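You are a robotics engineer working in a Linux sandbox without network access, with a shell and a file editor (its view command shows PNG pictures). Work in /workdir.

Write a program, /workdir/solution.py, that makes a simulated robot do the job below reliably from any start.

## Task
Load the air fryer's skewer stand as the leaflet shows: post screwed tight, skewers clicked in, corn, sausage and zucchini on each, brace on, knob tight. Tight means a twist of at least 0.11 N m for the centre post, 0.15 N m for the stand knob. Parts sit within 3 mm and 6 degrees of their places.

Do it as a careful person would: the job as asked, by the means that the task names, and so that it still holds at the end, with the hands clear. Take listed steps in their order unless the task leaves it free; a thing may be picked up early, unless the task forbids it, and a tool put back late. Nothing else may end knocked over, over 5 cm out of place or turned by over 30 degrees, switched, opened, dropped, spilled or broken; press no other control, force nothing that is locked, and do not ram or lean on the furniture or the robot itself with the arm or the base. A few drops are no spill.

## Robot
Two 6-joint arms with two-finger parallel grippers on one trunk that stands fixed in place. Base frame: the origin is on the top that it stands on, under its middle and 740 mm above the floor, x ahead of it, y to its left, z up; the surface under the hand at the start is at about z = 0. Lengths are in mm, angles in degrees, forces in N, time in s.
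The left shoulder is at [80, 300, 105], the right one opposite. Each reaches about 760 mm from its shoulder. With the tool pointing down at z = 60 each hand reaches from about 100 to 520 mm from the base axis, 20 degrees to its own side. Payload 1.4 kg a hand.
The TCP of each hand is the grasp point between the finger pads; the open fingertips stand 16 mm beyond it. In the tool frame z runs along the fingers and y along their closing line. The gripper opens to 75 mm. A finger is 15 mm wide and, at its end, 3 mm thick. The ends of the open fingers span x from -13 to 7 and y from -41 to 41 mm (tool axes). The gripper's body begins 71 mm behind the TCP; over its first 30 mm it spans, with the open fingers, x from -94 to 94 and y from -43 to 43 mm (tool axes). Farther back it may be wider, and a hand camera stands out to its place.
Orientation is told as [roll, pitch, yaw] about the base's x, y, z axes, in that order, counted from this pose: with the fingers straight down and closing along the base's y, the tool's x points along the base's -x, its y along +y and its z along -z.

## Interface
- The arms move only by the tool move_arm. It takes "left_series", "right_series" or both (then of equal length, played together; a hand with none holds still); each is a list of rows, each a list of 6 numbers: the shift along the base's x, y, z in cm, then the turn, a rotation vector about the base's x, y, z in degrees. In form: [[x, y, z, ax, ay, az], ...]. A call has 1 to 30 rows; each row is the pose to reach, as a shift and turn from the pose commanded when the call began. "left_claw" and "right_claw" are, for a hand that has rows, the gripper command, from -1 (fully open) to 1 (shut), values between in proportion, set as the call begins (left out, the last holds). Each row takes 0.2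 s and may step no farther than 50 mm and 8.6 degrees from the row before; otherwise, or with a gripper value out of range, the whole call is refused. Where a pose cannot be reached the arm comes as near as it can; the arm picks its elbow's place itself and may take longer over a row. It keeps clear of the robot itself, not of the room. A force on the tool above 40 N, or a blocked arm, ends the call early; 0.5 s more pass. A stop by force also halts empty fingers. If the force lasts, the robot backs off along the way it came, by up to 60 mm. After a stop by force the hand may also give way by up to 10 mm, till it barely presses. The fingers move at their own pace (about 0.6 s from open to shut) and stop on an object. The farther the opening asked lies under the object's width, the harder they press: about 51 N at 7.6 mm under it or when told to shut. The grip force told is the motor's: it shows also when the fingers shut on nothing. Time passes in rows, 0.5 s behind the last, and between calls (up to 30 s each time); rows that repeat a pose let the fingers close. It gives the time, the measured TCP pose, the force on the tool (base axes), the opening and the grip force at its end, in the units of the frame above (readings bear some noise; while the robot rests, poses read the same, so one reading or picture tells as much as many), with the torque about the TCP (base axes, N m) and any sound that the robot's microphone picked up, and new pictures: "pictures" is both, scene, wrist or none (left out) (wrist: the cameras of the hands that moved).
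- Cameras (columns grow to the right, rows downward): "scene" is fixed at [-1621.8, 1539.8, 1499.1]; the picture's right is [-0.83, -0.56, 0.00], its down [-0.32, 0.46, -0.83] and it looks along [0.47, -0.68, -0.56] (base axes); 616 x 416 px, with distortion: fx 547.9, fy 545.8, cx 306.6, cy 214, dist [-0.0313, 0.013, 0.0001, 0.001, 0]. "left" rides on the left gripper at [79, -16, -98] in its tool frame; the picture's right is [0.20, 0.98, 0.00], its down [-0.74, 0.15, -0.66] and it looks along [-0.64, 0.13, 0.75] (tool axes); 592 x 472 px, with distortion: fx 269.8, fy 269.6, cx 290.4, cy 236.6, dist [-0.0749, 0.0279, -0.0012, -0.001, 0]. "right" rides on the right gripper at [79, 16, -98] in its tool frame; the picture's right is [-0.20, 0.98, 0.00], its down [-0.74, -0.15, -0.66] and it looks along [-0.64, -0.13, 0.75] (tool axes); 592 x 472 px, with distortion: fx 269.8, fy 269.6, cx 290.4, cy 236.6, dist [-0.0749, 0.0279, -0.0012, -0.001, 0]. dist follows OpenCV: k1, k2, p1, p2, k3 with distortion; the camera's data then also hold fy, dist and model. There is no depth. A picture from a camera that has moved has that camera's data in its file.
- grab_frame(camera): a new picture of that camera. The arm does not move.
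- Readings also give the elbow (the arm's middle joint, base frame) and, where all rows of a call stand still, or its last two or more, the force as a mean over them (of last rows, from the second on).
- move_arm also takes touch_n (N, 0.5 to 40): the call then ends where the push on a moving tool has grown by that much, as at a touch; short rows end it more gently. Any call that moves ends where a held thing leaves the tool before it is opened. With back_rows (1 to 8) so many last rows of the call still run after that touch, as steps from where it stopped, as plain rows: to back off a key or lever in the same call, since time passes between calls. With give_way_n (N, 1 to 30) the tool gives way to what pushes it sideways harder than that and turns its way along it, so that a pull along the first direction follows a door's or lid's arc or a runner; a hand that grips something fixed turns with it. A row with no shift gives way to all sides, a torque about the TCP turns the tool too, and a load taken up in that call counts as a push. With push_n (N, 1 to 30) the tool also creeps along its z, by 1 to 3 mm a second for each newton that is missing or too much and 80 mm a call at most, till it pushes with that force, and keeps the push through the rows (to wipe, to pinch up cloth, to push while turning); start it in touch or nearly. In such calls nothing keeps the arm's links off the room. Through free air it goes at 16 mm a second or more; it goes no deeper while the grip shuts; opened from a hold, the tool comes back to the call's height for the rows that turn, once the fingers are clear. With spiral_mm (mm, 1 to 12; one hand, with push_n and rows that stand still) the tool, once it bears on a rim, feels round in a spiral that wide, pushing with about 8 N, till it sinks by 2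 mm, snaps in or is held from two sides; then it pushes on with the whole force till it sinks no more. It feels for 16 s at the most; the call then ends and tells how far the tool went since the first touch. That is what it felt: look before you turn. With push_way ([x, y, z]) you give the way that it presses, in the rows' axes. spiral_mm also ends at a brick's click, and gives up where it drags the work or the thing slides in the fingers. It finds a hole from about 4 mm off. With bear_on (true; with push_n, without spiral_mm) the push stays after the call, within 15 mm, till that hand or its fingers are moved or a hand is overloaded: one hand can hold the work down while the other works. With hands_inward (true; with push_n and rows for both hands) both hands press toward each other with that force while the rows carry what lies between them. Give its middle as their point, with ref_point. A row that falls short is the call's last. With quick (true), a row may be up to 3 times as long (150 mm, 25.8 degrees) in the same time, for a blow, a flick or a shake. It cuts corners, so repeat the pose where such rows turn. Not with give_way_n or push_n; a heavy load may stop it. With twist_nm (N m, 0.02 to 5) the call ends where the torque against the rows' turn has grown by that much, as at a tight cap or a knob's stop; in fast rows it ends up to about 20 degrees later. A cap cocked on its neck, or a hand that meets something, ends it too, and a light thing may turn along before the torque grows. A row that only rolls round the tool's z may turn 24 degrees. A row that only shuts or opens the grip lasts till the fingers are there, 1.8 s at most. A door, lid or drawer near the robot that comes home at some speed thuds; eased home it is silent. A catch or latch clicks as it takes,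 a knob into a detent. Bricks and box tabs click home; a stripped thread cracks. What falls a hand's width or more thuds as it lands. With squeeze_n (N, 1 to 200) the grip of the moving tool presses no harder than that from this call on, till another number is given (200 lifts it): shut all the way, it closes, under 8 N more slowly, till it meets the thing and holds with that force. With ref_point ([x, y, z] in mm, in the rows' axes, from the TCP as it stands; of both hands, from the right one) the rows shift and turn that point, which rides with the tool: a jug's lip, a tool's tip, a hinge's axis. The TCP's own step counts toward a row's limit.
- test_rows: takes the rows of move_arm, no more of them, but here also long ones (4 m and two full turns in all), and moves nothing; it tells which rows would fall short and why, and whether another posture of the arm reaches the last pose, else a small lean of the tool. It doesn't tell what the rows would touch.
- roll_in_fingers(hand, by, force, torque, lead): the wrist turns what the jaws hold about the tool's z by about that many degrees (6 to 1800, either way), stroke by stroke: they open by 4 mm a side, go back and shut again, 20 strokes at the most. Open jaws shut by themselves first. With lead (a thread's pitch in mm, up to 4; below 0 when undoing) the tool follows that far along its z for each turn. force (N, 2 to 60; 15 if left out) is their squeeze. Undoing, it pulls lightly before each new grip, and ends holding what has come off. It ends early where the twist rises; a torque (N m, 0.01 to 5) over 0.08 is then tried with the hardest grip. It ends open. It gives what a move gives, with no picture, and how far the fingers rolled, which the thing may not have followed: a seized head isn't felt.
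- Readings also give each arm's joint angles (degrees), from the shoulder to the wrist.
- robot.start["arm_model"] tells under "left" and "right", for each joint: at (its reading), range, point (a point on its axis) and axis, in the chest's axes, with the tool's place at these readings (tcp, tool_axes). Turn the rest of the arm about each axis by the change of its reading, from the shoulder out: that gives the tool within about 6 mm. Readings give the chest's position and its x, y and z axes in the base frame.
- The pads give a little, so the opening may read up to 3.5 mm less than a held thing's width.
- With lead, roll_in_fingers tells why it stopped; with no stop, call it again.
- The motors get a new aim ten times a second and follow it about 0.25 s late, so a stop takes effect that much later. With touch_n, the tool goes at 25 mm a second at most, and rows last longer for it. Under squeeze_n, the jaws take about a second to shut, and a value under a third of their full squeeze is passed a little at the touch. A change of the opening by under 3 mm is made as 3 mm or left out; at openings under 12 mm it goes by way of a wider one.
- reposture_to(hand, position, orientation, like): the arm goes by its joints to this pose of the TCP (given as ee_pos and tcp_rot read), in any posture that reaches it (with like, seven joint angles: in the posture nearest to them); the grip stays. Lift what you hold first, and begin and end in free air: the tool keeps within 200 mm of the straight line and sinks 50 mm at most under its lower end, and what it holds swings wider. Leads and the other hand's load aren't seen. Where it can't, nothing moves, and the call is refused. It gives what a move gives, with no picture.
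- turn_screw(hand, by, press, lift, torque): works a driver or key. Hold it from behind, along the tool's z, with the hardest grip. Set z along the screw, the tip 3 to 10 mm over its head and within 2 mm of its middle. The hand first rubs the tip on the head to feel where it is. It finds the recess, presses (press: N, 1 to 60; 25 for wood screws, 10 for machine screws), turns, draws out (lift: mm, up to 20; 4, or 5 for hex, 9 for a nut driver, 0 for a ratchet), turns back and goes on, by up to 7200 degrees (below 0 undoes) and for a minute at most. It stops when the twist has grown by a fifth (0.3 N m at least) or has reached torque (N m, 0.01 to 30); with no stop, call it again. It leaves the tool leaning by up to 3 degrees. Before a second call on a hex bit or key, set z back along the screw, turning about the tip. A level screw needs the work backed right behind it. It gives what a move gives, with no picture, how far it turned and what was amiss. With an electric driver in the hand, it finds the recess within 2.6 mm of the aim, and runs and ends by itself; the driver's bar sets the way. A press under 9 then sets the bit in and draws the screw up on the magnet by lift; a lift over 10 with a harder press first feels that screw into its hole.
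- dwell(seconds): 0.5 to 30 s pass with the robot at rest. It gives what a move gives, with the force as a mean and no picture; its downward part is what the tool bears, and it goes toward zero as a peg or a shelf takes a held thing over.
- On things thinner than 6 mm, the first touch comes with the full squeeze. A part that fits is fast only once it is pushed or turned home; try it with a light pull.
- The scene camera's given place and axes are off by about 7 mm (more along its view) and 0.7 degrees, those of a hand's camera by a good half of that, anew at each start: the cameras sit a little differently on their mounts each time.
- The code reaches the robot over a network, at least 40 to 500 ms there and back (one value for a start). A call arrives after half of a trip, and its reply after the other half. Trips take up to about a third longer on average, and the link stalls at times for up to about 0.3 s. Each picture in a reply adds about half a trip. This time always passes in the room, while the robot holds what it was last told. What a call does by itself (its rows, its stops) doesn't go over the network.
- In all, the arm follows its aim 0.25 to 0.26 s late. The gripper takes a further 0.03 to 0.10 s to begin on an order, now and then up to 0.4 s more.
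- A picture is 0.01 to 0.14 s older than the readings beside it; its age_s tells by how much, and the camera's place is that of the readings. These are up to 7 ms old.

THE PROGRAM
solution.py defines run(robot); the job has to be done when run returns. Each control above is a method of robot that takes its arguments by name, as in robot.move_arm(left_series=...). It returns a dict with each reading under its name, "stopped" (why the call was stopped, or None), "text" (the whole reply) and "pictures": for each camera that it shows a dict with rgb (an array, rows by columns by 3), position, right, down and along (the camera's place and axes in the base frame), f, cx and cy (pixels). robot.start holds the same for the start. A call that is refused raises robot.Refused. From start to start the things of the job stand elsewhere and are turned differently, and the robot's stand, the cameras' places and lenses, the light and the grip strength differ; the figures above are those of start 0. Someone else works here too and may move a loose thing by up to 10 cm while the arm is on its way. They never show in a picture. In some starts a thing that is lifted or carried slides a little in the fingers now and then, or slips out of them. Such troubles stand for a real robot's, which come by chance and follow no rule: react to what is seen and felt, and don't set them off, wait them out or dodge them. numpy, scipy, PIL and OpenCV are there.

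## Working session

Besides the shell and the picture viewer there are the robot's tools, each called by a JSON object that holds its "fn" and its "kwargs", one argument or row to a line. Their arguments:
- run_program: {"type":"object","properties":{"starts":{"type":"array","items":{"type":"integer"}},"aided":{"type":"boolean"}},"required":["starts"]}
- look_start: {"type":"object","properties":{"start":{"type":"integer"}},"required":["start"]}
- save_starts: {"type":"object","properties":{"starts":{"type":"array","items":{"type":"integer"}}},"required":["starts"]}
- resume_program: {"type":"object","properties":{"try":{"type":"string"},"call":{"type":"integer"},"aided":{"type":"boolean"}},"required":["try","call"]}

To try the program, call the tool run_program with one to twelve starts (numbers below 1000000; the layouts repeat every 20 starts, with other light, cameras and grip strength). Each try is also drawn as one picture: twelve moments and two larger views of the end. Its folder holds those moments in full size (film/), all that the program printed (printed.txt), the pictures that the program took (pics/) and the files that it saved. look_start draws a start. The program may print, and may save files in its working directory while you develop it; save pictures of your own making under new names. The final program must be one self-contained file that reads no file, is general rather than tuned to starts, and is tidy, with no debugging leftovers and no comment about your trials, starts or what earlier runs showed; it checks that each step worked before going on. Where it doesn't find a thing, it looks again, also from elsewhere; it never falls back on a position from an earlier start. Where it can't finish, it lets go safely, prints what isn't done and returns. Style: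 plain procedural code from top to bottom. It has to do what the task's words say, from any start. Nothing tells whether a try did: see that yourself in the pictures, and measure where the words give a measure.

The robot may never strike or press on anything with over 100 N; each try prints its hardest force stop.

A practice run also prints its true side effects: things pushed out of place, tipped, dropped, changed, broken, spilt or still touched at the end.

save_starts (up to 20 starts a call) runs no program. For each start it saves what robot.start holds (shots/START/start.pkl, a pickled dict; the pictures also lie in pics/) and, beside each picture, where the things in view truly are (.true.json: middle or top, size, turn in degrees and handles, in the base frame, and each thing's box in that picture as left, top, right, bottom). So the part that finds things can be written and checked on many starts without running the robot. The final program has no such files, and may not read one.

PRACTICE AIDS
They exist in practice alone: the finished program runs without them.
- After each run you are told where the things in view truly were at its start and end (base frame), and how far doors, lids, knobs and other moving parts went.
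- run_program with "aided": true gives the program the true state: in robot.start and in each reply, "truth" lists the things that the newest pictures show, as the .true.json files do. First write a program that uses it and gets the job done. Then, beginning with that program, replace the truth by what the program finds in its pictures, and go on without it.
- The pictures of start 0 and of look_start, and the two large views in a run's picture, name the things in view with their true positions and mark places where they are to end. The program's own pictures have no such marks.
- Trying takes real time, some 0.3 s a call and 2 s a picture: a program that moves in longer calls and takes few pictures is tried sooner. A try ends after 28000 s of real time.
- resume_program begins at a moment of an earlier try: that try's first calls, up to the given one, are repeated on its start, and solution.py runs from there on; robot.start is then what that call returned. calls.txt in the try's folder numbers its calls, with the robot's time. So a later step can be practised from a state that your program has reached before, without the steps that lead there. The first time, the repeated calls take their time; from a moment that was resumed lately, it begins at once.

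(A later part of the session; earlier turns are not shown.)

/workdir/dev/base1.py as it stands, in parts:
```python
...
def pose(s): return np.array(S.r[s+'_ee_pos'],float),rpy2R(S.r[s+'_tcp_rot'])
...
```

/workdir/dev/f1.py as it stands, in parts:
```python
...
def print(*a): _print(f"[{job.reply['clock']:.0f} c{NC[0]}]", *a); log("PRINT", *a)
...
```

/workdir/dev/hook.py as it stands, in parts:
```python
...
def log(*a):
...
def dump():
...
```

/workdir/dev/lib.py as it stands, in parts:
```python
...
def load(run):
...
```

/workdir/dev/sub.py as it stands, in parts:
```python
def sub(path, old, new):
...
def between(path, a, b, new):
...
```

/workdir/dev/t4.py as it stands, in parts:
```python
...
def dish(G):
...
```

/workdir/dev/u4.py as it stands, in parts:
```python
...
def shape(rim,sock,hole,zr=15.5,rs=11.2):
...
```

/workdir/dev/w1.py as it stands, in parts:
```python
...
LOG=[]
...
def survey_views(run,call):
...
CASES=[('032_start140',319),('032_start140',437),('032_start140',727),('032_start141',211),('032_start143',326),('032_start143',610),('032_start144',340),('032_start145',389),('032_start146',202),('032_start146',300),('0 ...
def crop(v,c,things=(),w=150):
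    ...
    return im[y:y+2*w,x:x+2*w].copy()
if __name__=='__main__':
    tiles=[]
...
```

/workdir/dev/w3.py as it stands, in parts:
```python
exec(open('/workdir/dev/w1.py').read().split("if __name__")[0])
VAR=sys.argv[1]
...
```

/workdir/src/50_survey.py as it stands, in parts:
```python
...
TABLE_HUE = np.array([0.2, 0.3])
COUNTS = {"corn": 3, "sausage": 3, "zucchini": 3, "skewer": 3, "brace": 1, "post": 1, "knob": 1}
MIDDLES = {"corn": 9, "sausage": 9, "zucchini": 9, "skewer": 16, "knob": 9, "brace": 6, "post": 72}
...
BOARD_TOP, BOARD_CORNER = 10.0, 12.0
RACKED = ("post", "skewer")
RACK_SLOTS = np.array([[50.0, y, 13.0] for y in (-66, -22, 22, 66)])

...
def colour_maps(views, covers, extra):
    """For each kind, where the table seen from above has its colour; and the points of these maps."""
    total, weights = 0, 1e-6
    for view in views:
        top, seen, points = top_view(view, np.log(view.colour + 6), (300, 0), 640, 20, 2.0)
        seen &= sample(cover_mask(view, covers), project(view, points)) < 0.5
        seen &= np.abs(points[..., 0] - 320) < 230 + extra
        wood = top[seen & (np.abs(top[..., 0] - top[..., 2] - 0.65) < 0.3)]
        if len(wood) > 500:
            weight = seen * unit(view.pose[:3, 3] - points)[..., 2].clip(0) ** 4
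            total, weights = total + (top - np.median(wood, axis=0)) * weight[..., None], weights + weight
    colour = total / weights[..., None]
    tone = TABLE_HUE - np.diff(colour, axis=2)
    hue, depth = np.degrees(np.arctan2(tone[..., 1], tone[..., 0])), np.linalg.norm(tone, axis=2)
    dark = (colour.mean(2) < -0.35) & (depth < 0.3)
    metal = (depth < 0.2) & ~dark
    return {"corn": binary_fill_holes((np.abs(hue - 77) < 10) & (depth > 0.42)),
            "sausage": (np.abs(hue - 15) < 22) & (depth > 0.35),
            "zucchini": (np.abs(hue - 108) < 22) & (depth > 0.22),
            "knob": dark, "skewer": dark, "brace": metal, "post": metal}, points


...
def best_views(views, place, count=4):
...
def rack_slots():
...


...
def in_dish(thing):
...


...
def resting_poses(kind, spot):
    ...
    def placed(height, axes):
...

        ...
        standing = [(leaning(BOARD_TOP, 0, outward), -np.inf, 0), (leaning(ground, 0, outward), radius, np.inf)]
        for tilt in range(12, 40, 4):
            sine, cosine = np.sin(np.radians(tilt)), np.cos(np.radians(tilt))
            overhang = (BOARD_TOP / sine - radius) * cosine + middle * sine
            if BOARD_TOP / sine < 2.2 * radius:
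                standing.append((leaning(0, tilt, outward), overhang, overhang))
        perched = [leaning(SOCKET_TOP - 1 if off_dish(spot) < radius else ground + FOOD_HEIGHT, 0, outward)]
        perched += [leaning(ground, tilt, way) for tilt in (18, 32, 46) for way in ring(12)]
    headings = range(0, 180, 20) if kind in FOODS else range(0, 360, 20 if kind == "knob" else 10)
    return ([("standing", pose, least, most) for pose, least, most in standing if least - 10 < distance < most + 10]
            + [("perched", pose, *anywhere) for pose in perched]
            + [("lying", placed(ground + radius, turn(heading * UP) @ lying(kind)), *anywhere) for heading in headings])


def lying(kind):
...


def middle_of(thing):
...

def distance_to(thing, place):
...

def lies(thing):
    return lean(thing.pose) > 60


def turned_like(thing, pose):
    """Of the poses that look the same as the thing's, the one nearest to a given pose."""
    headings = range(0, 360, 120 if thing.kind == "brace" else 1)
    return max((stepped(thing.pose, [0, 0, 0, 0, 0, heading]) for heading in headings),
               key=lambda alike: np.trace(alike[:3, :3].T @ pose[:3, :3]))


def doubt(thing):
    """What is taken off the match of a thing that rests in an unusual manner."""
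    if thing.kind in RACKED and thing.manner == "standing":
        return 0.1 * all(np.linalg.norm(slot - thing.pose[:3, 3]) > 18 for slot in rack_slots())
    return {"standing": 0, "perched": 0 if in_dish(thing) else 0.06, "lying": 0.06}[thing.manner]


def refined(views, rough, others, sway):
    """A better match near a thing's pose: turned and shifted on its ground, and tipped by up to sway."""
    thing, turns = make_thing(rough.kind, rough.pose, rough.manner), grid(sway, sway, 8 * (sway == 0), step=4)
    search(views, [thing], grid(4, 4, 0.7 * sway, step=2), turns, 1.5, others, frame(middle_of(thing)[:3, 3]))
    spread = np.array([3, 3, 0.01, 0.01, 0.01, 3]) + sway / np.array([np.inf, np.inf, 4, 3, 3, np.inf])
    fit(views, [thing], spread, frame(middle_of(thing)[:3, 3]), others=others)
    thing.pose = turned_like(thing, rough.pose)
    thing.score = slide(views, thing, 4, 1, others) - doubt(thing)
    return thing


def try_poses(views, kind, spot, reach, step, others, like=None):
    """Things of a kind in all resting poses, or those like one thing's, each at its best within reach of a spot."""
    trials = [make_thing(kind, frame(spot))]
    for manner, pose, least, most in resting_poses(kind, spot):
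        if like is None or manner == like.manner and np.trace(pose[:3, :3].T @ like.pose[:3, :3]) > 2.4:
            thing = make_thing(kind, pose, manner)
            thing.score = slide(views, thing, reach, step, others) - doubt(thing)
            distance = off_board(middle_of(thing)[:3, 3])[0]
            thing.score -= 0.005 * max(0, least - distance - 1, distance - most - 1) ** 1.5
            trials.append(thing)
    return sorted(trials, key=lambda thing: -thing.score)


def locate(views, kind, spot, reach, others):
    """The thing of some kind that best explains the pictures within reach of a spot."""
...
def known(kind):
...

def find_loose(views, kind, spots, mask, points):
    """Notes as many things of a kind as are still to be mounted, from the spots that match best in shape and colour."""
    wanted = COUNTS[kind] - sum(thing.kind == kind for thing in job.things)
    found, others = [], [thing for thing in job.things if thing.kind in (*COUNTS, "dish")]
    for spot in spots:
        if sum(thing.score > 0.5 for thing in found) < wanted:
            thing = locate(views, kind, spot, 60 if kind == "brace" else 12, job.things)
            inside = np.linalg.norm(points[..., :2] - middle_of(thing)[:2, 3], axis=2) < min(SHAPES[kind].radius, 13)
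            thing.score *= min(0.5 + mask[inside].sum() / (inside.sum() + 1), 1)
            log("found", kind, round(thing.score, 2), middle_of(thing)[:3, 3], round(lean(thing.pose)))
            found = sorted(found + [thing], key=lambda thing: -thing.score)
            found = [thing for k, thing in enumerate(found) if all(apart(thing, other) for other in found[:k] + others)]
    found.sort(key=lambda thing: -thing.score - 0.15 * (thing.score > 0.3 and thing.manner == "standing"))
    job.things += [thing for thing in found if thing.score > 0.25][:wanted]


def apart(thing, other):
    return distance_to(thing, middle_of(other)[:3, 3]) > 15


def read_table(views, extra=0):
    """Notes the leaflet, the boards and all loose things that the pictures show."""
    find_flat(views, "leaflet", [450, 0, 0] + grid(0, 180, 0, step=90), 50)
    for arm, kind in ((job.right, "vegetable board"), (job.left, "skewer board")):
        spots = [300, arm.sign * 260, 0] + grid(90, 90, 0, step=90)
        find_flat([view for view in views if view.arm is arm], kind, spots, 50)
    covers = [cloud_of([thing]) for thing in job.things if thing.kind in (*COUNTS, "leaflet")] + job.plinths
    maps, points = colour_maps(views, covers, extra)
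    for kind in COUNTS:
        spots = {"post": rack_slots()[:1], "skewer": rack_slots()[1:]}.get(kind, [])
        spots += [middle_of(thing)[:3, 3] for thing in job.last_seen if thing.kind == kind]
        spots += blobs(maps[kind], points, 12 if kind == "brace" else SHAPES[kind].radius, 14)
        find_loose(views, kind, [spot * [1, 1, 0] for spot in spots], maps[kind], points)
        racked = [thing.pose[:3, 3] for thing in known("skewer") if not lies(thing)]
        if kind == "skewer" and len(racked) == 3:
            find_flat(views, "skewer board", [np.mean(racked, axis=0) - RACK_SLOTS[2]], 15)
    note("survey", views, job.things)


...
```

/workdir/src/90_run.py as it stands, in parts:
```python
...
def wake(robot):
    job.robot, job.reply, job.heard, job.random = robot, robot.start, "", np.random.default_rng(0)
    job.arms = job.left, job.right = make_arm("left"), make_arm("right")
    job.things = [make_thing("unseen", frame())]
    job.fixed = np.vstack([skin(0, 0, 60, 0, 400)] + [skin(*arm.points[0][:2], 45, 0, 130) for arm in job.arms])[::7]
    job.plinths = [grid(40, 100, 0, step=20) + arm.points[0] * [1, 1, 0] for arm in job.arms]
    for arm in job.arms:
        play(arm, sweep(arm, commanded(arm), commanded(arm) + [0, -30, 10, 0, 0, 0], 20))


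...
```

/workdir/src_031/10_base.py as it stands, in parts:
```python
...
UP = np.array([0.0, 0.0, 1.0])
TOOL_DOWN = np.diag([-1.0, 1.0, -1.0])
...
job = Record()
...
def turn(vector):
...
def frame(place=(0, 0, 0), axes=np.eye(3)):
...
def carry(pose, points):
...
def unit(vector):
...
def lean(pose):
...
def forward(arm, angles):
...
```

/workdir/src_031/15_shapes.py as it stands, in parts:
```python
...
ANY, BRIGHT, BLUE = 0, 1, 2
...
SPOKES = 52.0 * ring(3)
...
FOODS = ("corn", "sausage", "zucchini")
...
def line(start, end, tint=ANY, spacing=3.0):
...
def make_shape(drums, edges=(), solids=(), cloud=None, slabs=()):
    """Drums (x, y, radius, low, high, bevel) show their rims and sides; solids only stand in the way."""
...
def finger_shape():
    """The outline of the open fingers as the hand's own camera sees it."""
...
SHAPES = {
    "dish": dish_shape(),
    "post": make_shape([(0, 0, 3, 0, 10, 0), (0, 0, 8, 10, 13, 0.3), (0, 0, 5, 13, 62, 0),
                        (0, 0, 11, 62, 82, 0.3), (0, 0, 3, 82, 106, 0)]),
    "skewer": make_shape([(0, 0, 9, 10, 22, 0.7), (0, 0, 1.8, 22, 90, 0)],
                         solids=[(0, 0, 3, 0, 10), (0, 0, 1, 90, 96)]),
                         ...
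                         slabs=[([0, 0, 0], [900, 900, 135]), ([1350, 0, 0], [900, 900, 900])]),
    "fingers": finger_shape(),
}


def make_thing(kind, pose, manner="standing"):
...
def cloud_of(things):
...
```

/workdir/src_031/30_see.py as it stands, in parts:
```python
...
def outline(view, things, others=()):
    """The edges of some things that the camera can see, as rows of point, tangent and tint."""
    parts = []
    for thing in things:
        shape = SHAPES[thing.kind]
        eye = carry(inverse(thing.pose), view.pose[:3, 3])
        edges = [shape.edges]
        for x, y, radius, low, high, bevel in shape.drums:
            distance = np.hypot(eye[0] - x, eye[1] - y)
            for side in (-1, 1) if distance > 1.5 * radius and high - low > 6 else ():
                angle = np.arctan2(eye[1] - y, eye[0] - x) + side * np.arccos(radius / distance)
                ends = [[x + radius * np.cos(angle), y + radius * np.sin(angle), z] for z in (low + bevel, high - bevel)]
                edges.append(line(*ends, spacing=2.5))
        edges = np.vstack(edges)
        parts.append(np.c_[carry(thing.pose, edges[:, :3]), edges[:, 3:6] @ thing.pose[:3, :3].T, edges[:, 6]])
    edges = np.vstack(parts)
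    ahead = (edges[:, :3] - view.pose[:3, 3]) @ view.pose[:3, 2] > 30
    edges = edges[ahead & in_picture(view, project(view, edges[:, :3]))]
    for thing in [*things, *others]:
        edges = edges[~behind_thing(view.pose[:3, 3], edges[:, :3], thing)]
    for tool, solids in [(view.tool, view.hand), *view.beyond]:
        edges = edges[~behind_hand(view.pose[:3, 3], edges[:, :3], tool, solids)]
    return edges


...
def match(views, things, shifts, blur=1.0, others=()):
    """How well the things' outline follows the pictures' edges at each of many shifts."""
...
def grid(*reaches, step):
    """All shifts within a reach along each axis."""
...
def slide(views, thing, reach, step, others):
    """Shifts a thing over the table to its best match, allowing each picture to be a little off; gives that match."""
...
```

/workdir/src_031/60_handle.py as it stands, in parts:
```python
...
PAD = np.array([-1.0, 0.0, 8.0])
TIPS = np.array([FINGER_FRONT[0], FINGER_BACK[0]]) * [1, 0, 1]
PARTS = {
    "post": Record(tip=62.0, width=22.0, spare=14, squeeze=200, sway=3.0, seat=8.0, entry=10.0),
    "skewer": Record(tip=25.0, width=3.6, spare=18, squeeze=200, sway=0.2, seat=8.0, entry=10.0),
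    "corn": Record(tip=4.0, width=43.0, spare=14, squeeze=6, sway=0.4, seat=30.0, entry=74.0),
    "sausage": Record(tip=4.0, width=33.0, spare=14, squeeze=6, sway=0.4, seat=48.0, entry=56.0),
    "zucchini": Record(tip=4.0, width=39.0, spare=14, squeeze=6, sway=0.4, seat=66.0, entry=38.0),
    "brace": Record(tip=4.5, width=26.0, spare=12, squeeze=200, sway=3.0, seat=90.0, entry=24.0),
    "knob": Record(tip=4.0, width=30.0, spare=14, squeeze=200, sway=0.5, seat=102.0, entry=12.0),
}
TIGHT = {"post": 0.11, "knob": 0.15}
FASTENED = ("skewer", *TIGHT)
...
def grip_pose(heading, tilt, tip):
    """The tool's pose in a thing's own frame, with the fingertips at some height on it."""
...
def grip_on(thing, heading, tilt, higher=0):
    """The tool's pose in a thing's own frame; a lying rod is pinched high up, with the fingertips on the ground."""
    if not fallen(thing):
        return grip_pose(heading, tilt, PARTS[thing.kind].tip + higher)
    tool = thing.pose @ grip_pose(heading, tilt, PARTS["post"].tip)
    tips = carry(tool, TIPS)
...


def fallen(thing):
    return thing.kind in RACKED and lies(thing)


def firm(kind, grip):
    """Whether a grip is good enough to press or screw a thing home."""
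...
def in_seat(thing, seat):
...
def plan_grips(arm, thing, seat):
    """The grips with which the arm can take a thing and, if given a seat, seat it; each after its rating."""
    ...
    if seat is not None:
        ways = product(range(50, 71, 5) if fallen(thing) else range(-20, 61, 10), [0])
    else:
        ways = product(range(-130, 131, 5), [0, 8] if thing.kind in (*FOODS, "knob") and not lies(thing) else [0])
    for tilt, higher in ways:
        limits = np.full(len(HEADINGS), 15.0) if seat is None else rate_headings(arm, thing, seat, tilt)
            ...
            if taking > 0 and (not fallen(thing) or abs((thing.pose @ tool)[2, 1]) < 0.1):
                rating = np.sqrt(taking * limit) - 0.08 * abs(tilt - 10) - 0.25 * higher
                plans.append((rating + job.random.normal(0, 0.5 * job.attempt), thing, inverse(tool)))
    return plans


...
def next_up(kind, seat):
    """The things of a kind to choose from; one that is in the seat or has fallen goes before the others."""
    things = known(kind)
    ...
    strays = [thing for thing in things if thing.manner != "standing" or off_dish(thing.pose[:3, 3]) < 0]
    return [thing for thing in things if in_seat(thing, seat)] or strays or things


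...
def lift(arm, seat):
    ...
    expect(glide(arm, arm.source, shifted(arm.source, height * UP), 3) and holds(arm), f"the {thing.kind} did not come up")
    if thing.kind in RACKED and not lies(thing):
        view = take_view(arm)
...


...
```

```bash
cd /workdir; cat > /tmp/e.py <<'EOF'
exec(open('dev/sub.py').read())
sub('src/30_see.py', '''        edges = [shape.edges]
        for x, y''', '''        edges = [shape.edges]
        if fallen(thing):
            edges = [shape.edges[np.abs((shape.edges[:, 3:6] * unit(eye - shape.edges[:, :3])).sum(1)) < 0.75]]
        for x, y''')
sub('src/50_survey.py', '''    metal = (depth < 0.2) & ~dark
''', '''    greyness = ((0.33 - depth) / 0.15).clip(0, 1) * ~dark
''')
sub('src/50_survey.py', '''"brace": metal, "post": metal}''', '''"brace": greyness > 0.85, "post": greyness}''')
sub('src/50_survey.py', '''    headings = range(0, 180, 20) if kind in FOODS else range(0, 360, 20 if kind == "knob" else 10)
    return ([("standing", pose, least, most) for pose, least, most in standing if least - 10 < distance < most + 10]
            + [("perched", pose, *anywhere) for pose in perched]
            + [("lying", placed(ground + radius, turn(heading * UP) @ lying(kind)), *anywhere) for heading in headings])
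''', '''    headings = range(0, 180, 20) if kind in FOODS else range(0, 360, 20 if kind == "knob" else 10)
    flat = [placed(ground + radius + rest, turn(heading * UP) @ turn([0, pitch, 0]) @ lying(kind))
            for heading in headings for pitch, rest in PROPPED.get(kind, [(0, 0)])]
    return ([("standing", pose, least, most) for pose, least, most in standing if least - 10 < distance < most + 10]
            + [("perched", pose, *anywhere) for pose in perched] + [("lying", pose, *anywhere) for pose in flat])
''')
sub('src/50_survey.py', '''RACK_SLOTS =''', '''PROPPED = {"post": [(0, 0), (14, 2), (-14, 10)], "skewer": [(0, 0), (-16, 0), (-32, 0), (16, 14), (-10, 14)]}
RACK_SLOTS =''')
sub('src/50_survey.py', '''    return {"standing": 0, "perched": 0 if in_dish(thing) else 0.06, "lying": 0.06}[thing.manner]
''', '''    usual = thing.manner == "standing" or thing.manner == "perched" and in_dish(thing) or thing.kind == "post"
    return 0 if usual else 0.06
''')
sub('src/60_handle.py', '''def fallen(thing):
    return thing.kind in RACKED and lies(thing)


''', '')
sub('src/50_survey.py', '''def turned_like(''', '''def fallen(thing):
    return thing.kind in RACKED and lean(thing.pose) > 40


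def turned_like(''')
EOF
python3 /tmp/e.py; cat > dev/w4.py <<'EOF'
exec(open('/workdir/dev/w1.py').read().split("if __name__")[0])
def last_seen(run,call):
    cks=[f for f in sorted(glob.glob(f'/workdir/runs/{run}/ck_*recover*')) if int(os.path.basename(f)[3:7])<=call]
    st=pickle.load(open(cks[-1],'rb'))[0]
    return [t for t in st['things'] if not t.mounted and t.kind in COUNTS]
sel=[int(a) for a in sys.argv[1:]] or range(len(CASES))
for k in sel:
    r,c=CASES[k]
    S,T=survey_views(r,c); job.last_seen=last_seen(r,c); LOG.clear(); t0=time.time()
    read_table(S); out=[]
    for t in T:
        if t.kind in RACKED and t.tilt>20:
            cen=lambda o: carry(o.pose,[0,0,SHAPES[o.kind].height/2])
            cand=known(t.kind); o=min(cand,key=lambda o:np.linalg.norm(cen(o)-t.centre)) if cand else None
            if o is None or np.linalg.norm(cen(o)-t.centre)>20: out.append(f'MISS {t.kind} {t.centre.round()} have {[(middle_of(o)[:3,3].round(),round(float(o.score),2)) for o in cand]}')
            else: out.append(f'{t.kind} {o.score:.2f} err {(cen(o)-t.centre).round()} lean {lean(o.pose):.0f}/{t.tilt}')
            rej=sorted([a for a in LOG if a[0]=='found' and a[1]==t.kind and not any(np.linalg.norm(a[3]-middle_of(o)[:3,3])<16 for o in known(a[1]))],key=lambda a:-a[2])[:2]
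            out.append('rej '+str([(float(a[2]),a[3].round(),a[4]) for a in rej]).replace('array',''))
    print(k,r[-3:],c,round(time.time()-t0),*out,flush=True)
EOF
(python3 dev/w4.py 0 2 3 4 6 8 > /tmp/a.txt 2>&1 &  python3 dev/w4.py 7 9 10 11 12 5 > /tmp/b.txt 2>&1; wait); cat /tmp/a.txt /tmp/b.txt
```

```text
0 140 319 37 skewer 0.45 err [-1.  4. -0.] lean 96/96 rej [(0.33, ([ 106., -289.,    9.]), 96), (0.30000001192092896, ([113., 400.,   9.]), 96)]
2 140 727 29 MISS skewer [430. 207.  27.] have [] rej [(0.24, ([387., 213.,   9.]), 80), (0.23, ([113., 206.,   9.]), 96)]
3 141 211 35 post 0.30 err [-2. -1. -0.] lean 101/103 rej [(0.20000000298023224, ([ 189., -305.,   21.]), 87), (0.20000000298023224, ([ 196., -154.,   21.]), 87)]
4 143 326 28 MISS skewer [365. 208.  26.] have [(array([356., 298.,  29.]), 0.47), (array([357., 254.,  29.]), 0.45), (array([441., 203.,  23.]), 0.39)] rej [(0.3499999940395355, ([399., 210.,  19.]), 96), (0.25, ([ 285., -328.,   19.]), 96)]
6 144 340 32 skewer 0.47 err [ 0.  3. -2.] lean 78/80 rej [(0.23, ([ 211., -381.,   23.]), 112), (0.13, ([ 103., -370.,    9.]), 64)]
8 146 202 53 post 0.36 err [-2. -3. -3.] lean 87/94 rej [(0.1899999976158142, ([ 367., -266.,   31.]), 73), (0.18000000715255737, ([ 369., -419.,   21.]), 87)]
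7 145 389 32 MISS skewer [401. 306.  20.] have [(array([367., 305.,  29.]), 0.44), (array([374., 227.,   9.]), 0.41)] rej [(0.33000001311302185, ([381., 330.,  33.]), 112), (0.33000001311302185, ([379., 329.,  33.]), 112)]
9 146 300 47 post 0.36 err [-3.  2.  0.] lean 87/88 rej [(0.20000000298023224, ([ 370., -410.,   21.]), 87), (0.20000000298023224, ([ 186., -320.,   31.]), 73)]
10 146 547 54 post 0.36 err [-2.  2.  0.] lean 87/88 rej [(0.20000000298023224, ([ 367., -264.,   31.]), 73), (0.1899999976158142, ([ 304., -299.,   21.]), 87)] skewer 0.56 err [-1.  1. -0.] lean 97/98 rej [(0.38, ([297., 325.,   9.]), 96), (0.17, ([ 180., -488.,    9.]), 80)]
11 146 764 48 post 0.32 err [-2. -0.  0.] lean 87/88 rej [(0.27, ([ 335., -457.,   40.]), 62), (0.23000000417232513, ([ 359., -404.,   31.]), 73)] skewer 0.43 err [-3.  2.  0.] lean 64/67 rej [(0.23999999463558197, ([ 179., -492.,   15.]), 91), (0.15, ([  93., -387.,    9.]), 96)]
12 147 315 51 post 0.30 err [-3. -3. -0.] lean 101/102 rej [(0.20000000298023224, ([ 230., -205.,   21.]), 87), (0.1899999976158142, ([ 214., -274.,   21.]), 73)]
5 143 610 24 MISS skewer [365. 206.  26.] have [(array([356., 252.,  29.]), 0.49), (array([479., 292.,   9.]), 0.4), (array([442., 209.,  23.]), 0.36)] rej [(0.33000001311302185, ([397., 205.,  19.]), 80), (0.33000001311302185, ([397., 205.,  19.]), 80)] skewer 0.40 err [ 3.  2. -1.] lean 96/94 rej [(0.33000001311302185, ([397., 205.,  19.]), 80), (0.33000001311302185, ([397., 205.,  19.]), 80)]
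```

```bash
cd /workdir; cat > /tmp/e.py <<'EOF'
exec(open('dev/sub.py').read())
sub('src/50_survey.py', '''"skewer": 3, "brace": 1, "post": 1, "knob": 1}''', '''"knob": 1, "skewer": 3, "brace": 1, "post": 1}''')
sub('src/50_survey.py', '''    usual = thing.manner == "standing" or thing.manner == "perched" and in_dish(thing) or thing.kind == "post"
''', '''    usual = thing.manner == "standing" or thing.manner == "perched" and in_dish(thing) or thing.kind in RACKED
''')
between('src/50_survey.py', 'def find_loose(', 'def read_table(', '''def find_loose(views, kind, spots, mask, points):
    """Notes as many things of a kind as are still to be mounted, from the spots that match best in shape and colour."""
    wanted = COUNTS[kind] - sum(thing.kind == kind for thing in job.things)
    found, others = [], [thing for thing in job.things if thing.kind in (*COUNTS, "dish")]
    for spot in spots:
        if sum(thing.score > 0.5 for thing in found) < wanted:
            thing = locate(views, kind, spot, 60 if kind == "brace" else 12, job.things)
            inside = np.linalg.norm(points[..., :2] - middle_of(thing)[:2, 3], axis=2) < min(SHAPES[kind].radius, 13)
            thing.score *= min(0.5 + mask[inside].sum() / (inside.sum() + 1), 1)
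            log("found", kind, round(thing.score, 2), middle_of(thing)[:3, 3], round(lean(thing.pose)))
            found = sorted(found + [thing], key=lambda thing: -thing.score)
            found = [thing for k, thing in enumerate(found) if has_room(thing, found[:k] + others)]
    found.sort(key=lambda thing: -thing.score - 0.15 * (thing.score > 0.3 and thing.manner == "standing"))
    job.things += [thing for thing in found if thing.score > 0.25][:wanted]


def has_room(thing, others):
    """Whether a thing's place is clear of some others and of the plates that the arms stand on."""
    middle = middle_of(thing)[:3, 3]
    return (all(distance_to(other, middle) > 15 for other in others)
            and all(np.any(np.abs(middle - arm.points[0])[:2] > PLATE + 10) for arm in job.arms))


''')
sub('src/50_survey.py', '''RACKED = (''', '''PLATE = np.array([40.0, 100.0])
RACKED = (''')
sub('src/50_survey.py', '''    covers = [cloud_of([thing]) for thing in job.things if thing.kind in (*COUNTS, "leaflet")] + job.plinths
''', '''    covers = [cloud_of([thing]) for thing in job.things if thing.kind in (*COUNTS, "leaflet")]
    covers += [grid(*PLATE, 0, step=20) + arm.points[0] * [1, 1, 0] for arm in job.arms]
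''')
sub('src/90_run.py', '''    job.plinths = [grid(40, 100, 0, step=20) + arm.points[0] * [1, 1, 0] for arm in job.arms]
''', '')
EOF
python3 /tmp/e.py; (python3 dev/w4.py 0 1 2 4 > /tmp/a.txt 2>&1 &  python3 dev/w4.py 7 5 6 11 > /tmp/b.txt 2>&1; wait); cat /tmp/a.txt /tmp/b.txt | sed -E 's/(\.[0-9]{2})[0-9]+/\1/g'
```

```text
0 140 319 46 skewer 0.51 err [-1.  4. -0.] lean 96/96 rej [(0.39, ([ 106., -289.,    9.]), 96), (0.36, ([113., 400.,   9.]), 96)]
1 140 437 38 skewer 0.57 err [-1.  3. -0.] lean 96/96 rej [(0.31, ([110., 322.,   9.]), 64), (0.31, ([117., 321.,   9.]), 96)]
2 140 727 38 MISS skewer [430. 207.  27.] have [(array([113., 206.,   9.]), 0.28)] rej [(0.28, ([387., 213.,   9.]), 80), (0.27, ([122., 297.,  23.]), 112)]
4 143 326 33 MISS skewer [365. 208.  26.] have [(array([356., 298.,  29.]), 0.47), (array([357., 254.,  29.]), 0.45), (array([446., 201.,   9.]), 0.49)] rej [(0.40, ([399., 210.,  19.]), 96), (0.29, ([ 285., -328.,   19.]), 96)]
7 145 389 34 MISS skewer [401. 306.  20.] have [(array([367., 305.,  29.]), 0.44), (array([380., 326.,  33.]), 0.39)] rej [(0.37, ([266., -14.,   9.]), 96), (0.32, ([ 296., -286.,   23.]), 112)]
5 143 610 30 skewer 0.39 err [ 1. -1. -1.] lean 80/78 rej [(0.44, ([445., 201.,   9.]), 96), (0.24, ([ 247., -333.,   23.]), 86)] skewer 0.46 err [ 3.  2. -1.] lean 96/94 rej [(0.44, ([445., 201.,   9.]), 96), (0.24, ([ 247., -333.,   23.]), 86)]
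6 144 340 36 skewer 0.53 err [ 0.  3. -2.] lean 78/80 rej [(0.22, ([362., 186.,  33.]), 86), (0.21, ([364., 183.,  19.]), 80)]
11 146 764 62 post 0.32 err [-2. -0.  0.] lean 87/88 rej [(0.27, ([ 335., -457.,   40.]), 62), (0.23, ([ 359., -404.,   31.]), 73)] skewer 0.49 err [-3.  2.  0.] lean 64/67 rej [(0.30, ([ 179., -492.,   15.]), 91), (0.19, ([  93., -387.,    9.]), 96)]
```

```bash
cd /workdir; cat > dev/w5.py <<'EOF'
exec(open('/workdir/dev/w4.py').read().split("sel=")[0])
tiles=[]
for k in [int(a) for a in sys.argv[2:]]:
    r,c=CASES[k]
    S,T=survey_views(r,c); job.last_seen=last_seen(r,c); LOG.clear()
    read_table(S)
    print(k,job.left.points[0],[(t.kind,t.centre.round(),t.tilt) for t in T if t.kind=='knob'],[(a[2],a[3].round(),a[4]) for a in LOG if a[1]=='knob'][:6])
    for o in known('skewer')+known('knob'):
        if o.kind=='knob' or fallen(o):
            m=middle_of(o)[:3,3]; print('   ',o.kind,m.round(),round(lean(o.pose)),o.score)
            for v in best_views(S,m,2): tiles.append(crop(v,m,[o]))
pickle.dump(tiles,open(sys.argv[1],'wb'))
EOF
(python3 dev/w5.py /tmp/t1.pkl 2 4 > /tmp/a.txt 2>&1 &  python3 dev/w5.py /tmp/t2.pkl 7 > /tmp/b.txt 2>&1; wait); cat /tmp/a.txt /tmp/b.txt | sed -E 's/(\.[0-9]{2})[0-9]+/\1/g; s/np.float[0-9]*//g; s/array//g'; python3 -c "
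import pickle,cv2,numpy as np
tiles=pickle.load(open('/tmp/t1.pkl','rb'))+pickle.load(open('/tmp/t2.pkl','rb'))
while len(tiles)%4: tiles.append(tiles[0]*0)
cv2.imwrite('/tmp/m.png',np.vstack([np.hstack(tiles[k:k+4]) for k in range(0,len(tiles),4)]))"
```

```text
2 [ 59.9 300.1  64.1] [('knob', ([252., 209.,  19.]), 0)] [((0.77), ([251., 210.,  19.]), 0)]
    skewer [113. 206.   9.] 96 0.28
    knob [251. 210.  19.] 0 0.77
4 [ 59.9 299.9  64.2] [('knob', ([435., 209.,   9.]), 0)] [((0.59), ([433., 210.,  14.]), 7)]
    skewer [446. 201.   9.] 96 0.48
    knob [433. 210.  14.] 7 0.58
7 [ 59.9 299.9  64.1] [('knob', ([376., 215.,  15.]), 25)] [((0.65), ([375., 215.,  14.]), 24)]
    skewer [380. 326.  33.] 112 0.39
    knob [375. 215.  14.] 24 0.65
```

View /tmp/m.png

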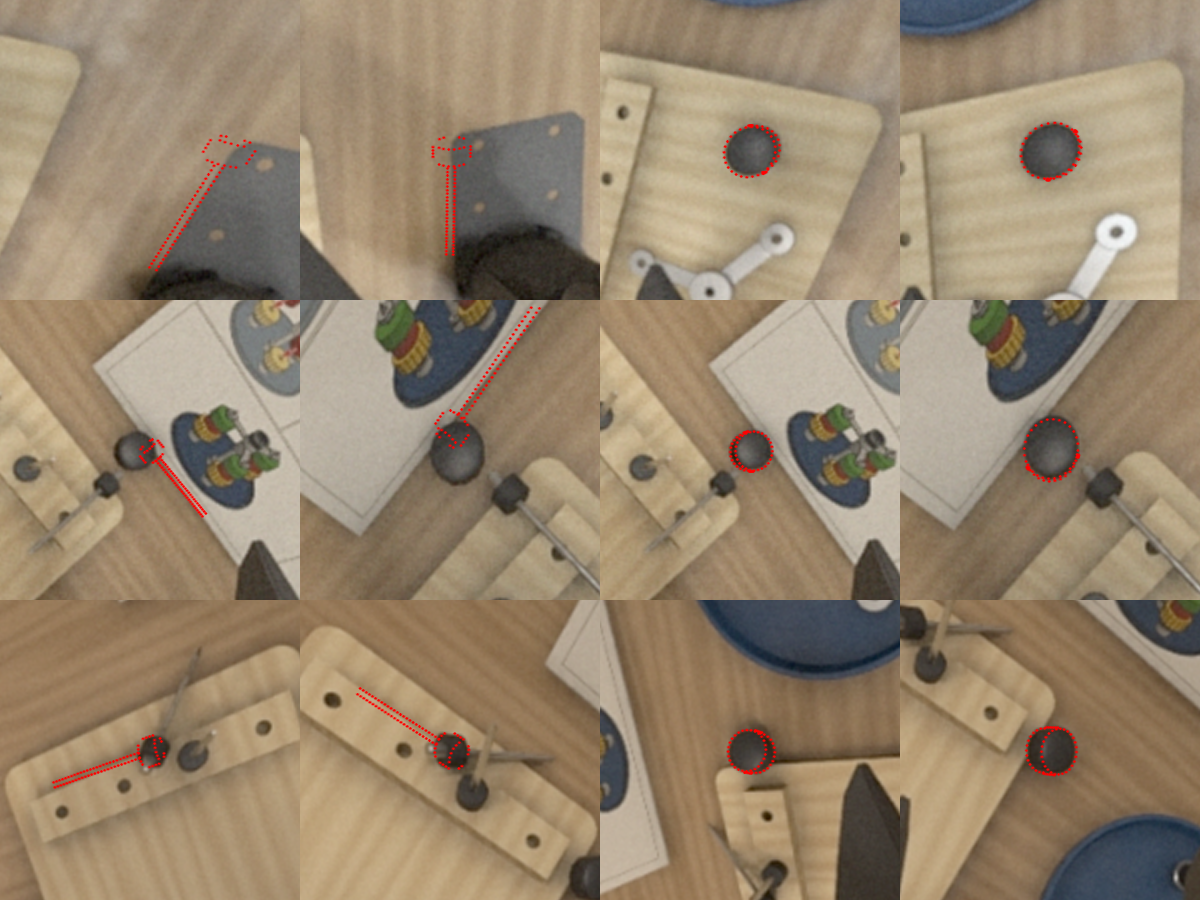

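```bash
cd /workdir; cat > /tmp/e.py <<'EOF'
exec(open('dev/sub.py').read())
sub('src/15_shapes.py', '''    "fingers": finger_shape(),
''', '''    "fingers": finger_shape(),
    "step": make_shape([], [line([0, 0, 22], [0, 0, 90], BRIGHT, 1.5)], cloud=np.zeros((1, 3))),
''')
between('src/50_survey.py', 'def doubt(', 'def refined(', '''def doubt(views, thing):
    """What is taken off the match of a thing that rests in an unusual manner, or of a rod that may be a board's edge."""
    if fallen(thing):
        return 0.5 * abs(match(views, [make_thing("step", thing.pose)], np.zeros((1, 3)), 4.0)[0])
    if thing.kind in RACKED:
        return 0.1 * all(np.linalg.norm(slot - thing.pose[:3, 3]) > 18 for slot in rack_slots())
    return {"standing": 0, "perched": 0 if in_dish(thing) else 0.06, "lying": 0.06}[thing.manner]


''')
sub('src/50_survey.py', '''slide(views, thing, 4, 1, others) - doubt(thing)''', '''slide(views, thing, 4, 1, others) - doubt(views, thing)''')
sub('src/50_survey.py', '''slide(views, thing, reach, step, others) - doubt(thing)''', '''slide(views, thing, reach, step, others) - doubt(views, thing)''')
sub('src/50_survey.py', '''PLATE = np.array([40.0, 100.0])''', '''PLATE = np.array([50.0, 100.0])''')
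sub('src/50_survey.py', '''grid(*PLATE, 0, step=20)''', '''grid(*PLATE, 0, step=50)''')
EOF
python3 /tmp/e.py; (python3 dev/w4.py 0 2 4 3 8 9 > /tmp/a.txt 2>&1 &  python3 dev/w4.py 7 5 6 11 12 > /tmp/b.txt 2>&1; wait); cat /tmp/a.txt /tmp/b.txt | sed -E 's/(\.[0-9]{2})[0-9]+/\1/g'
```

```text
0 140 319 47 skewer 0.50 err [-1.  4. -0.] lean 96/96 rej [(0.17, ([113., 400.,   9.]), 96), (0.15, ([ 104., -280.,    9.]), 96)]
2 140 727 30 MISS skewer [430. 207.  27.] have [(array([387., 213.,   9.]), 0.25)] rej [(0.17, ([239., 127.,   9.]), 96), (0.14, ([321., 268.,  33.]), 112)]
4 143 326 40 MISS skewer [365. 208.  26.] have [(array([356., 298.,  29.]), 0.47), (array([357., 254.,  29.]), 0.45), (array([446., 201.,   9.]), 0.41)] rej [(0.27, ([ 298., -339.,    9.]), 96), (0.19, ([342., 367.,  19.]), 96)]
3 141 211 50 post 0.27 err [-2. -1. -0.] lean 101/103 rej [(0.18, ([ 189., -305.,   21.]), 87), (0.18, ([ 236., -223.,   21.]), 87)]
8 146 202 75 post 0.32 err [-1. -3. -3.] lean 87/94 rej [(0.2, ([ 176., -325.,   40.]), 68), (0.19, ([319.,  54.,  21.]), 87)]
9 146 300 66 post 0.32 err [-3.  2.  0.] lean 87/88 rej [(0.18, ([108., 612.,  21.]), 73), (0.15, ([ 305., -293.,   21.]), 87)]
7 145 389 39 MISS skewer [401. 306.  20.] have [(array([367., 305.,  29.]), 0.44), (array([273., -12.,  23.]), 0.39)] rej [(0.38, ([379., 329.,  33.]), 112), (0.38, ([384., 322.,  19.]), 80)]
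5 143 610 36 MISS skewer [365. 206.  26.] have [(array([356., 252.,  29.]), 0.49), (array([479., 292.,   9.]), 0.45)] rej [(0.44, ([443., 202.,   9.]), 96), (0.23, ([398., 205.,  19.]), 64)] skewer 0.45 err [ 3.  2. -1.] lean 96/94 rej [(0.44, ([443., 202.,   9.]), 96), (0.23, ([398., 205.,  19.]), 64)]
6 144 340 47 skewer 0.49 err [ 0.  3. -2.] lean 78/80 rej [(0.21, ([ 211., -381.,   23.]), 112), (0.14, ([293., 154.,  19.]), 80)]
11 146 764 70 MISS post [274. 298.  10.] have [] rej [(0.23, ([287., 310.,  11.]), 87), (0.21, ([ 359., -404.,   31.]), 73)] skewer 0.49 err [-3.  2.  0.] lean 64/67 rej [(0.21, ([ 178., -490.,    9.]), 64), (0.18, ([311., 202.,  19.]), 96)]
12 147 315 74 MISS post [431. 145.  17.] have [] rej [(0.23, ([444., 134.,  13.]), 101), (0.18, ([ 416., -218.,   39.]), 69)]
```

```bash
cd /workdir; cat > /tmp/e.py <<'EOF'
exec(open('dev/sub.py').read())
sub('src/15_shapes.py', '''    "step": make_shape([], [line([0, 0, 22], [0, 0, 90], BRIGHT, 1.5)], cloud=np.zeros((1, 3))),
''', '')
between('src/50_survey.py', 'def doubt(', 'def refined(', '''def along_edges(rod):
    """The share of a rod's length that runs along the edges of the boards and the leaflet."""
    flats = [thing for thing in job.things if thing.kind in FLATS]
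    edges = np.vstack([carry(thing.pose, SHAPES[thing.kind].edges[:, :3]) for thing in flats])
    shaft = carry(rod.pose, line(20 * UP, 90 * UP, spacing=7)[:, :3])
    return np.mean(np.linalg.norm((shaft[:, None] - edges)[..., :2], axis=2).min(1) < 8)


def doubt(thing):
    """What is taken off the match of a thing that rests in an unusual manner."""
    if fallen(thing):
        return 0.4 * max(along_edges(thing) - 0.5, 0)
    if thing.kind in RACKED:
        return 0.1 * all(np.linalg.norm(slot - thing.pose[:3, 3]) > 18 for slot in rack_slots())
    return {"standing": 0, "perched": 0 if in_dish(thing) else 0.06, "lying": 0.06}[thing.manner]


''')
s=open('src/50_survey.py').read().replace('doubt(views, thing)','doubt(thing)'); open('src/50_survey.py','w').write(s)
sub('src/50_survey.py', '''RACKED = (''', '''FLATS = ("leaflet", "vegetable board", "skewer board")
RACKED = (''')
EOF
python3 /tmp/e.py; (python3 dev/w4.py 0 2 4 3 8 9 > /tmp/a.txt 2>&1 &  python3 dev/w4.py 7 5 6 11 12 > /tmp/b.txt 2>&1; wait); cat /tmp/a.txt /tmp/b.txt | sed -E 's/(\.[0-9]{2})[0-9]+/\1/g'
```

```text
0 140 319 43 skewer 0.51 err [-1.  4. -0.] lean 96/96 rej [(0.37, ([114., 398.,   9.]), 96), (0.36, ([113., 400.,   9.]), 96)]
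2 140 727 29 skewer 0.46 err [ 3.  3. -4.] lean 64/60 rej [(0.22, ([226., 119.,  23.]), 112), (0.18, ([260., 204.,  19.]), 80)]
4 143 326 32 MISS skewer [365. 208.  26.] have [(array([356., 298.,  29.]), 0.47), (array([357., 254.,  29.]), 0.45), (array([446., 200.,   9.]), 0.43)] rej [(0.37, ([397., 206.,  20.]), 69), (0.25, ([ 286., -326.,    9.]), 64)]
3 141 211 47 post 0.30 err [-2. -1. -0.] lean 101/103 rej [(0.20, ([ 189., -305.,   21.]), 87), (0.20, ([ 196., -154.,   21.]), 87)]
8 146 202 65 post 0.36 err [-2. -3. -3.] lean 87/94 rej [(0.19, ([319.,  53.,  21.]), 87), (0.19, ([319.,  54.,  21.]), 87)]
9 146 300 60 post 0.36 err [-3.  2.  0.] lean 87/88 rej [(0.20, ([ 370., -410.,   21.]), 87), (0.20, ([ 186., -320.,   31.]), 73)]
7 145 389 36 skewer 0.38 err [0. 1. 1.] lean 112/114 rej [(0.37, ([266., -14.,   9.]), 96), (0.25, ([ 296., -286.,   23.]), 112)]
5 143 610 34 skewer 0.39 err [ 1. -1. -1.] lean 80/78 rej [(0.38, ([445., 200.,   9.]), 80), (0.17, ([347., 292.,  19.]), 96)] skewer 0.46 err [ 3.  2. -1.] lean 96/94 rej [(0.38, ([445., 200.,   9.]), 80), (0.17, ([347., 292.,  19.]), 96)]
6 144 340 41 skewer 0.53 err [ 0.  3. -2.] lean 78/80 rej [(0.22, ([362., 186.,  33.]), 86), (0.21, ([364., 183.,  19.]), 80)]
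11 146 764 64 post 0.32 err [-2. -0.  0.] lean 87/88 rej [(0.27, ([ 335., -457.,   40.]), 62), (0.23, ([ 359., -404.,   31.]), 73)] skewer 0.49 err [-3.  2.  0.] lean 64/67 rej [(0.20, ([ 186., -500.,   23.]), 112), (0.18, ([  93., -387.,    9.]), 96)]
12 147 315 68 post 0.30 err [-3. -3. -0.] lean 101/102 rej [(0.20, ([ 230., -205.,   21.]), 87), (0.18, ([ 416., -218.,   37.]), 70)]
```

```bash
cd /workdir; cat > /tmp/e.py <<'EOF'
exec(open('dev/sub.py').read())
sub('src/50_survey.py', '''all(distance_to(other, middle) > 15 for other in others)''', '''all(distance_to(other, middle) > (20 if fallen(thing) else 15) for other in others)''')
sub('src/50_survey.py', '''FLATS = ("leaflet", "vegetable board", "skewer board")
''', '')
sub('src/50_survey.py', '''    """The share of a rod's length that runs along the edges of the boards and the leaflet."""
    flats = [thing for thing in job.things if thing.kind in FLATS]
''', '''    """The share of a rod's length that runs along the edges of the dish, the boards and the leaflet."""
    flats = [thing for thing in job.things if thing.kind not in COUNTS]
''')
sub('src/50_survey.py', '''for thing in known("skewer") if not lies(thing)]''', '''for thing in known("skewer") if not fallen(thing)]''')
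sub('src/50_survey.py', '''def lies(thing):
    return lean(thing.pose) > 60


''', '')
sub('src/60_handle.py', '''    if thing.kind in RACKED and not lies(thing):''', '''    if thing.kind in RACKED and not fallen(thing):''')
sub('src/60_handle.py', '''    tool = thing.pose @ grip_pose(heading, tilt, PARTS["post"].tip)''', '''    tool = thing.pose @ grip_pose(heading, tilt, PARTS["post"].tip + higher)''')
sub('src/60_handle.py', '''        ways = product(range(50, 71, 5) if fallen(thing) else range(-20, 61, 10), [0])
    else:
        ways = product(range(-130, 131, 5), [0, 8] if thing.kind in (*FOODS, "knob") and not lies(thing) else [0])
''', '''        ways = product(range(60, 71, 5) if fallen(thing) else range(-20, 61, 10), [0])
    else:
        ways = product(range(-130, 131, 5), {0, part.elsewhere if fallen(thing) or lean(thing.pose) < 60 else 0})
''')
sub('src/60_handle.py', '''- 0.25 * higher''', '''- 2 * bool(higher)''')
between('src/60_handle.py', 'PARTS = {', 'TIGHT =', '''PARTS = {
    "post": Record(tip=62.0, elsewhere=0, width=22.0, spare=14, squeeze=200, sway=3.0, seat=8.0, entry=10.0),
    "skewer": Record(tip=25.0, elsewhere=-30, width=3.6, spare=18, squeeze=200, sway=0.2, seat=8.0, entry=10.0),
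    "corn": Record(tip=4.0, elsewhere=8, width=43.0, spare=14, squeeze=6, sway=0.4, seat=30.0, entry=74.0),
    "sausage": Record(tip=4.0, elsewhere=8, width=33.0, spare=14, squeeze=6, sway=0.4, seat=48.0, entry=56.0),
    "zucchini": Record(tip=4.0, elsewhere=8, width=39.0, spare=14, squeeze=6, sway=0.4, seat=66.0, entry=38.0),
    "brace": Record(tip=4.5, elsewhere=0, width=26.0, spare=12, squeeze=200, sway=3.0, seat=90.0, entry=24.0),
    "knob": Record(tip=4.0, elsewhere=8, width=30.0, spare=14, squeeze=200, sway=0.5, seat=102.0, entry=12.0),
}
''')
sub('src/60_handle.py', '''    """The things of a kind to choose from; one that is in the seat or has fallen goes before the others."""''', '''    """The things of a kind to choose from: one that is in the seat, else for the first attempts one that has fallen."""''')
sub('src/60_handle.py', '''in_seat(thing, seat)] or strays or things''', '''in_seat(thing, seat)] or job.attempt < 3 and strays or things''')
EOF
python3 /tmp/e.py; grep -n "lies(" src/*; cat > dev/w6.py <<'EOF'
exec(open('/workdir/dev/w4.py').read().split("sel=")[0])
for k in [int(a) for a in sys.argv[1:]]:
    r,c=CASES[k]
    S,T=survey_views(r,c); job.last_seen=last_seen(r,c); LOG.clear()
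    read_table(S); job.reply=dict(job.reply)
    for oa in job.arms:
        p=forward(oa,np.array([-35.0,-25,95,80,90,0])); job.reply[oa.side+'_ee_pos']=p[:3,3]; job.reply[oa.side+'_tcp_rot']=Rotation.from_matrix(p[:3,:3]@TOOL_DOWN).as_euler('xyz',degrees=True)
    for o in known('skewer')+known('post'):
        if fallen(o):
            seats=[frame(p+PARTS[o.kind].seat*UP) for p in (SPOKES if COUNTS[o.kind]==3 else [np.zeros(3)])]
            seat=([s for s in seats if not any(m.mounted and m.kind==o.kind and np.linalg.norm((m.pose-job.dish.pose@s)[:3,3])<10 for m in job.things)]+seats)[0]
            print(k,o.kind,middle_of(o)[:3,3].round(),round(lean(o.pose)),round(float(o.score),2),end=' ')
            for a in job.arms:
                for s in (seat,None):
                    P=plan_grips(a,o,s); b=max(P,key=lambda p:p[0]) if P else None
                    print('|',a.side[0],'stage' if s is None else 'direct',len(P),(round(float(b[0]),1),round(180-lean(b[2])),round(carry(inverse(b[2]),PAD)[2]),round(180-lean(o.pose@inverse(b[2])))) if b else '',end=' ')
            print(flush=True)
EOF
(python3 dev/w6.py 0 2 4 3 8 > /tmp/a.txt 2>&1 &  python3 dev/w6.py 7 6 10 11 12 > /tmp/b.txt 2>&1; wait); cat /tmp/a.txt /tmp/b.txt
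```

```text
0 skewer [495. 401.   9.] 96 0.51 | l direct 0  | l stage 21 (3.6, 70, 69, 26) | r direct 0  | r stage 0  
2 skewer [404. 209.   9.] 64 0.46 | l direct 0  | l stage 9 (6.5, 90, 39, 26) | r direct 0  | r stage 0  
4 skewer [397. 206.  20.] 69 0.38 | l direct 0  | l stage 12 (6.9, 25, 72, 44) | r direct 0  | r stage 0  
3 post [400. 148.  13.] 101 0.3 | l direct 0  | l stage 4 (2.4, 125, 63, 24) | r direct 0  | r stage 0  
8 post [290. -97.  17.] 87 0.36 | l direct 0  | l stage 6 (0.9, 105, 67, 18) | r direct 0  | r stage 13 (1.9, 85, 69, 2) 
7 skewer [379. 327.  33.] 112 0.38 | l direct 0  | l stage 4 (-1.8, 120, 62, 8) | r direct 0  | r stage 0  
6 skewer [370. 276.  29.] 78 0.53 | l direct 3 (5.5, 60, 72, 18) | l stage 34 (6.2, 40, 72, 38) | r direct 0  | r stage 2 (5.7, 30, 72, 48) 
6 skewer [370. 245.  33.] 112 0.34 | l direct 0  | l stage 0  | r direct 0  | r stage 0  
10 skewer [300. 180.  25.] 97 0.62 | l direct 0  | l stage 11 (2.8, 50, 42, 47) | r direct 0  | r stage 8 (2.4, 50, 42, 47) 
10 post [282. 315.  11.] 87 0.36 | l direct 3 (7.2, 60, 72, 27) | l stage 19 (7.3, 55, 72, 32) | r direct 0  | r stage 0  
11 skewer [283. 288.   9.] 64 0.49 | l direct 3 (9.5, 60, 72, 4) | l stage 33 (14.3, 15, 71, 49) | r direct 0  | r stage 0  
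11 post [287. 310.  11.] 87 0.32 | l direct 3 (-1.5, 60, 72, 27) | l stage 6 (-1.5, 60, 72, 27) | r direct 0  | r stage 0  
12 post [445. 134.  13.] 101 0.3 | l direct 0  | l stage 5 (4.4, 115, 65, 14) | r direct 0  | r stage 0  
```

```bash
cd /workdir; cat > /tmp/e.py <<'EOF'
exec(open('dev/sub.py').read())
between('src/50_survey.py', 'def doubt(', 'def refined(', '''def doubt(thing):
    """What is taken off the match of a thing that rests in an unusual manner."""
    if thing.kind not in RACKED:
        return {"standing": 0, "perched": 0 if in_dish(thing) else 0.06, "lying": 0.06}[thing.manner]
    off_rack = np.linalg.norm((rack_slots() - middle_of(thing)[:3, 3])[:, :2], axis=1).min()
    return 0.1 * (off_rack < 10) + 0.4 * max(along_edges(thing) - 0.5, 0) if fallen(thing) else 0.1 * (off_rack > 18)


''')
EOF
python3 /tmp/e.py; grep -n "rack_slots" src/*; (python3 dev/v4.py 0 1 2 3 4 5 6 7 8 9 > /tmp/a.txt 2>&1 &  python3 dev/v4.py 10 11 12 13 14 15 16 17 18 19 > /tmp/b.txt 2>&1; wait); cat /tmp/a.txt /tmp/b.txt | sed -E 's/(\.[0-9]{2})[0-9]+/\1/g'
```

```text
src/50_survey.py:103:def rack_slots():
src/50_survey.py:194:    off_rack = np.linalg.norm((rack_slots() - middle_of(thing)[:3, 3])[:, :2], axis=1).min()
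src/50_survey.py:290:        spots = {"post": rack_slots()[:1], "skewer": rack_slots()[1:]}.get(kind, [])
Traceback (most recent call last):
  File "/workdir/dev/v4.py", line 8, in <module>
    read_table(S);out=[];errs=[]
    ~~~~~~~~~~^^^
  File "SRC", line 1268, in read_table
  File "SRC", line 1226, in find_flat
  File "SRC", line 1226, in <lambda>
  File "SRC", line 753, in search
  File "SRC", line 733, in match
ValueError: not enough values to unpack (expected 2, got 0)
10 55 n 15 min [('skewer', 0.39), ('skewer', 0.4), ('post', 0.45)] rej [('post', 0.23, 87), ('post', 0.21, 87)] [5.8 0. ] []
11 54 n 15 min [('post', 0.44), ('skewer', 0.5), ('skewer', 0.51)] rej [('post', 0.24, 87), ('post', 0.23, 101)] [5.9 0.3] []
12 67 n 15 min [('post', 0.38), ('skewer', 0.43), ('skewer', 0.44)] rej [('skewer', 0.25, 96), ('skewer', 0.23, 96)] [5.5 5. ] ['corn lean 0/14 dz -5']
13 73 n 15 min [('post', 0.36), ('sausage', 0.43), ('skewer', 0.45)] rej [('skewer', 0.29, 64), ('post', 0.22, 87)] [6.8 0.7] ['sausage lean 20/25 dz -1']
14 57 n 15 min [('post', 0.34), ('skewer', 0.46), ('skewer', 0.5)] rej [('post', 0.19, 87), ('skewer', 0.18, 96)] [6.8 0. ] []
15 54 n 15 min [('post', 0.44), ('skewer', 0.52), ('skewer', 0.54)] rej [('post', 0.23, 101), ('post', 0.2, 87)] [19.1  2.1] []
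16 52 n 15 min [('post', 0.34), ('skewer', 0.48), ('skewer', 0.53)] rej [('skewer', 0.36, 96), ('skewer', 0.28, 64)] [2.6 0.7] []
17 44 n 15 min [('post', 0.4), ('skewer', 0.48), ('skewer', 0.49)] rej [('post', 0.23, 87), ('post', 0.2, 73)] [7. 0.] []
18 54 n 15 min [('skewer', 0.39), ('post', 0.44), ('skewer', 0.48)] rej [('brace', 0.43, 3), ('skewer', 0.23, 96)] [4.8 0.6] []
19 52 n 15 min [('post', 0.42), ('skewer', 0.51), ('skewer', 0.52)] rej [('post', 0.22, 87), ('post', 0.2, 101)] [9.8 1.3] []
mem 403
```

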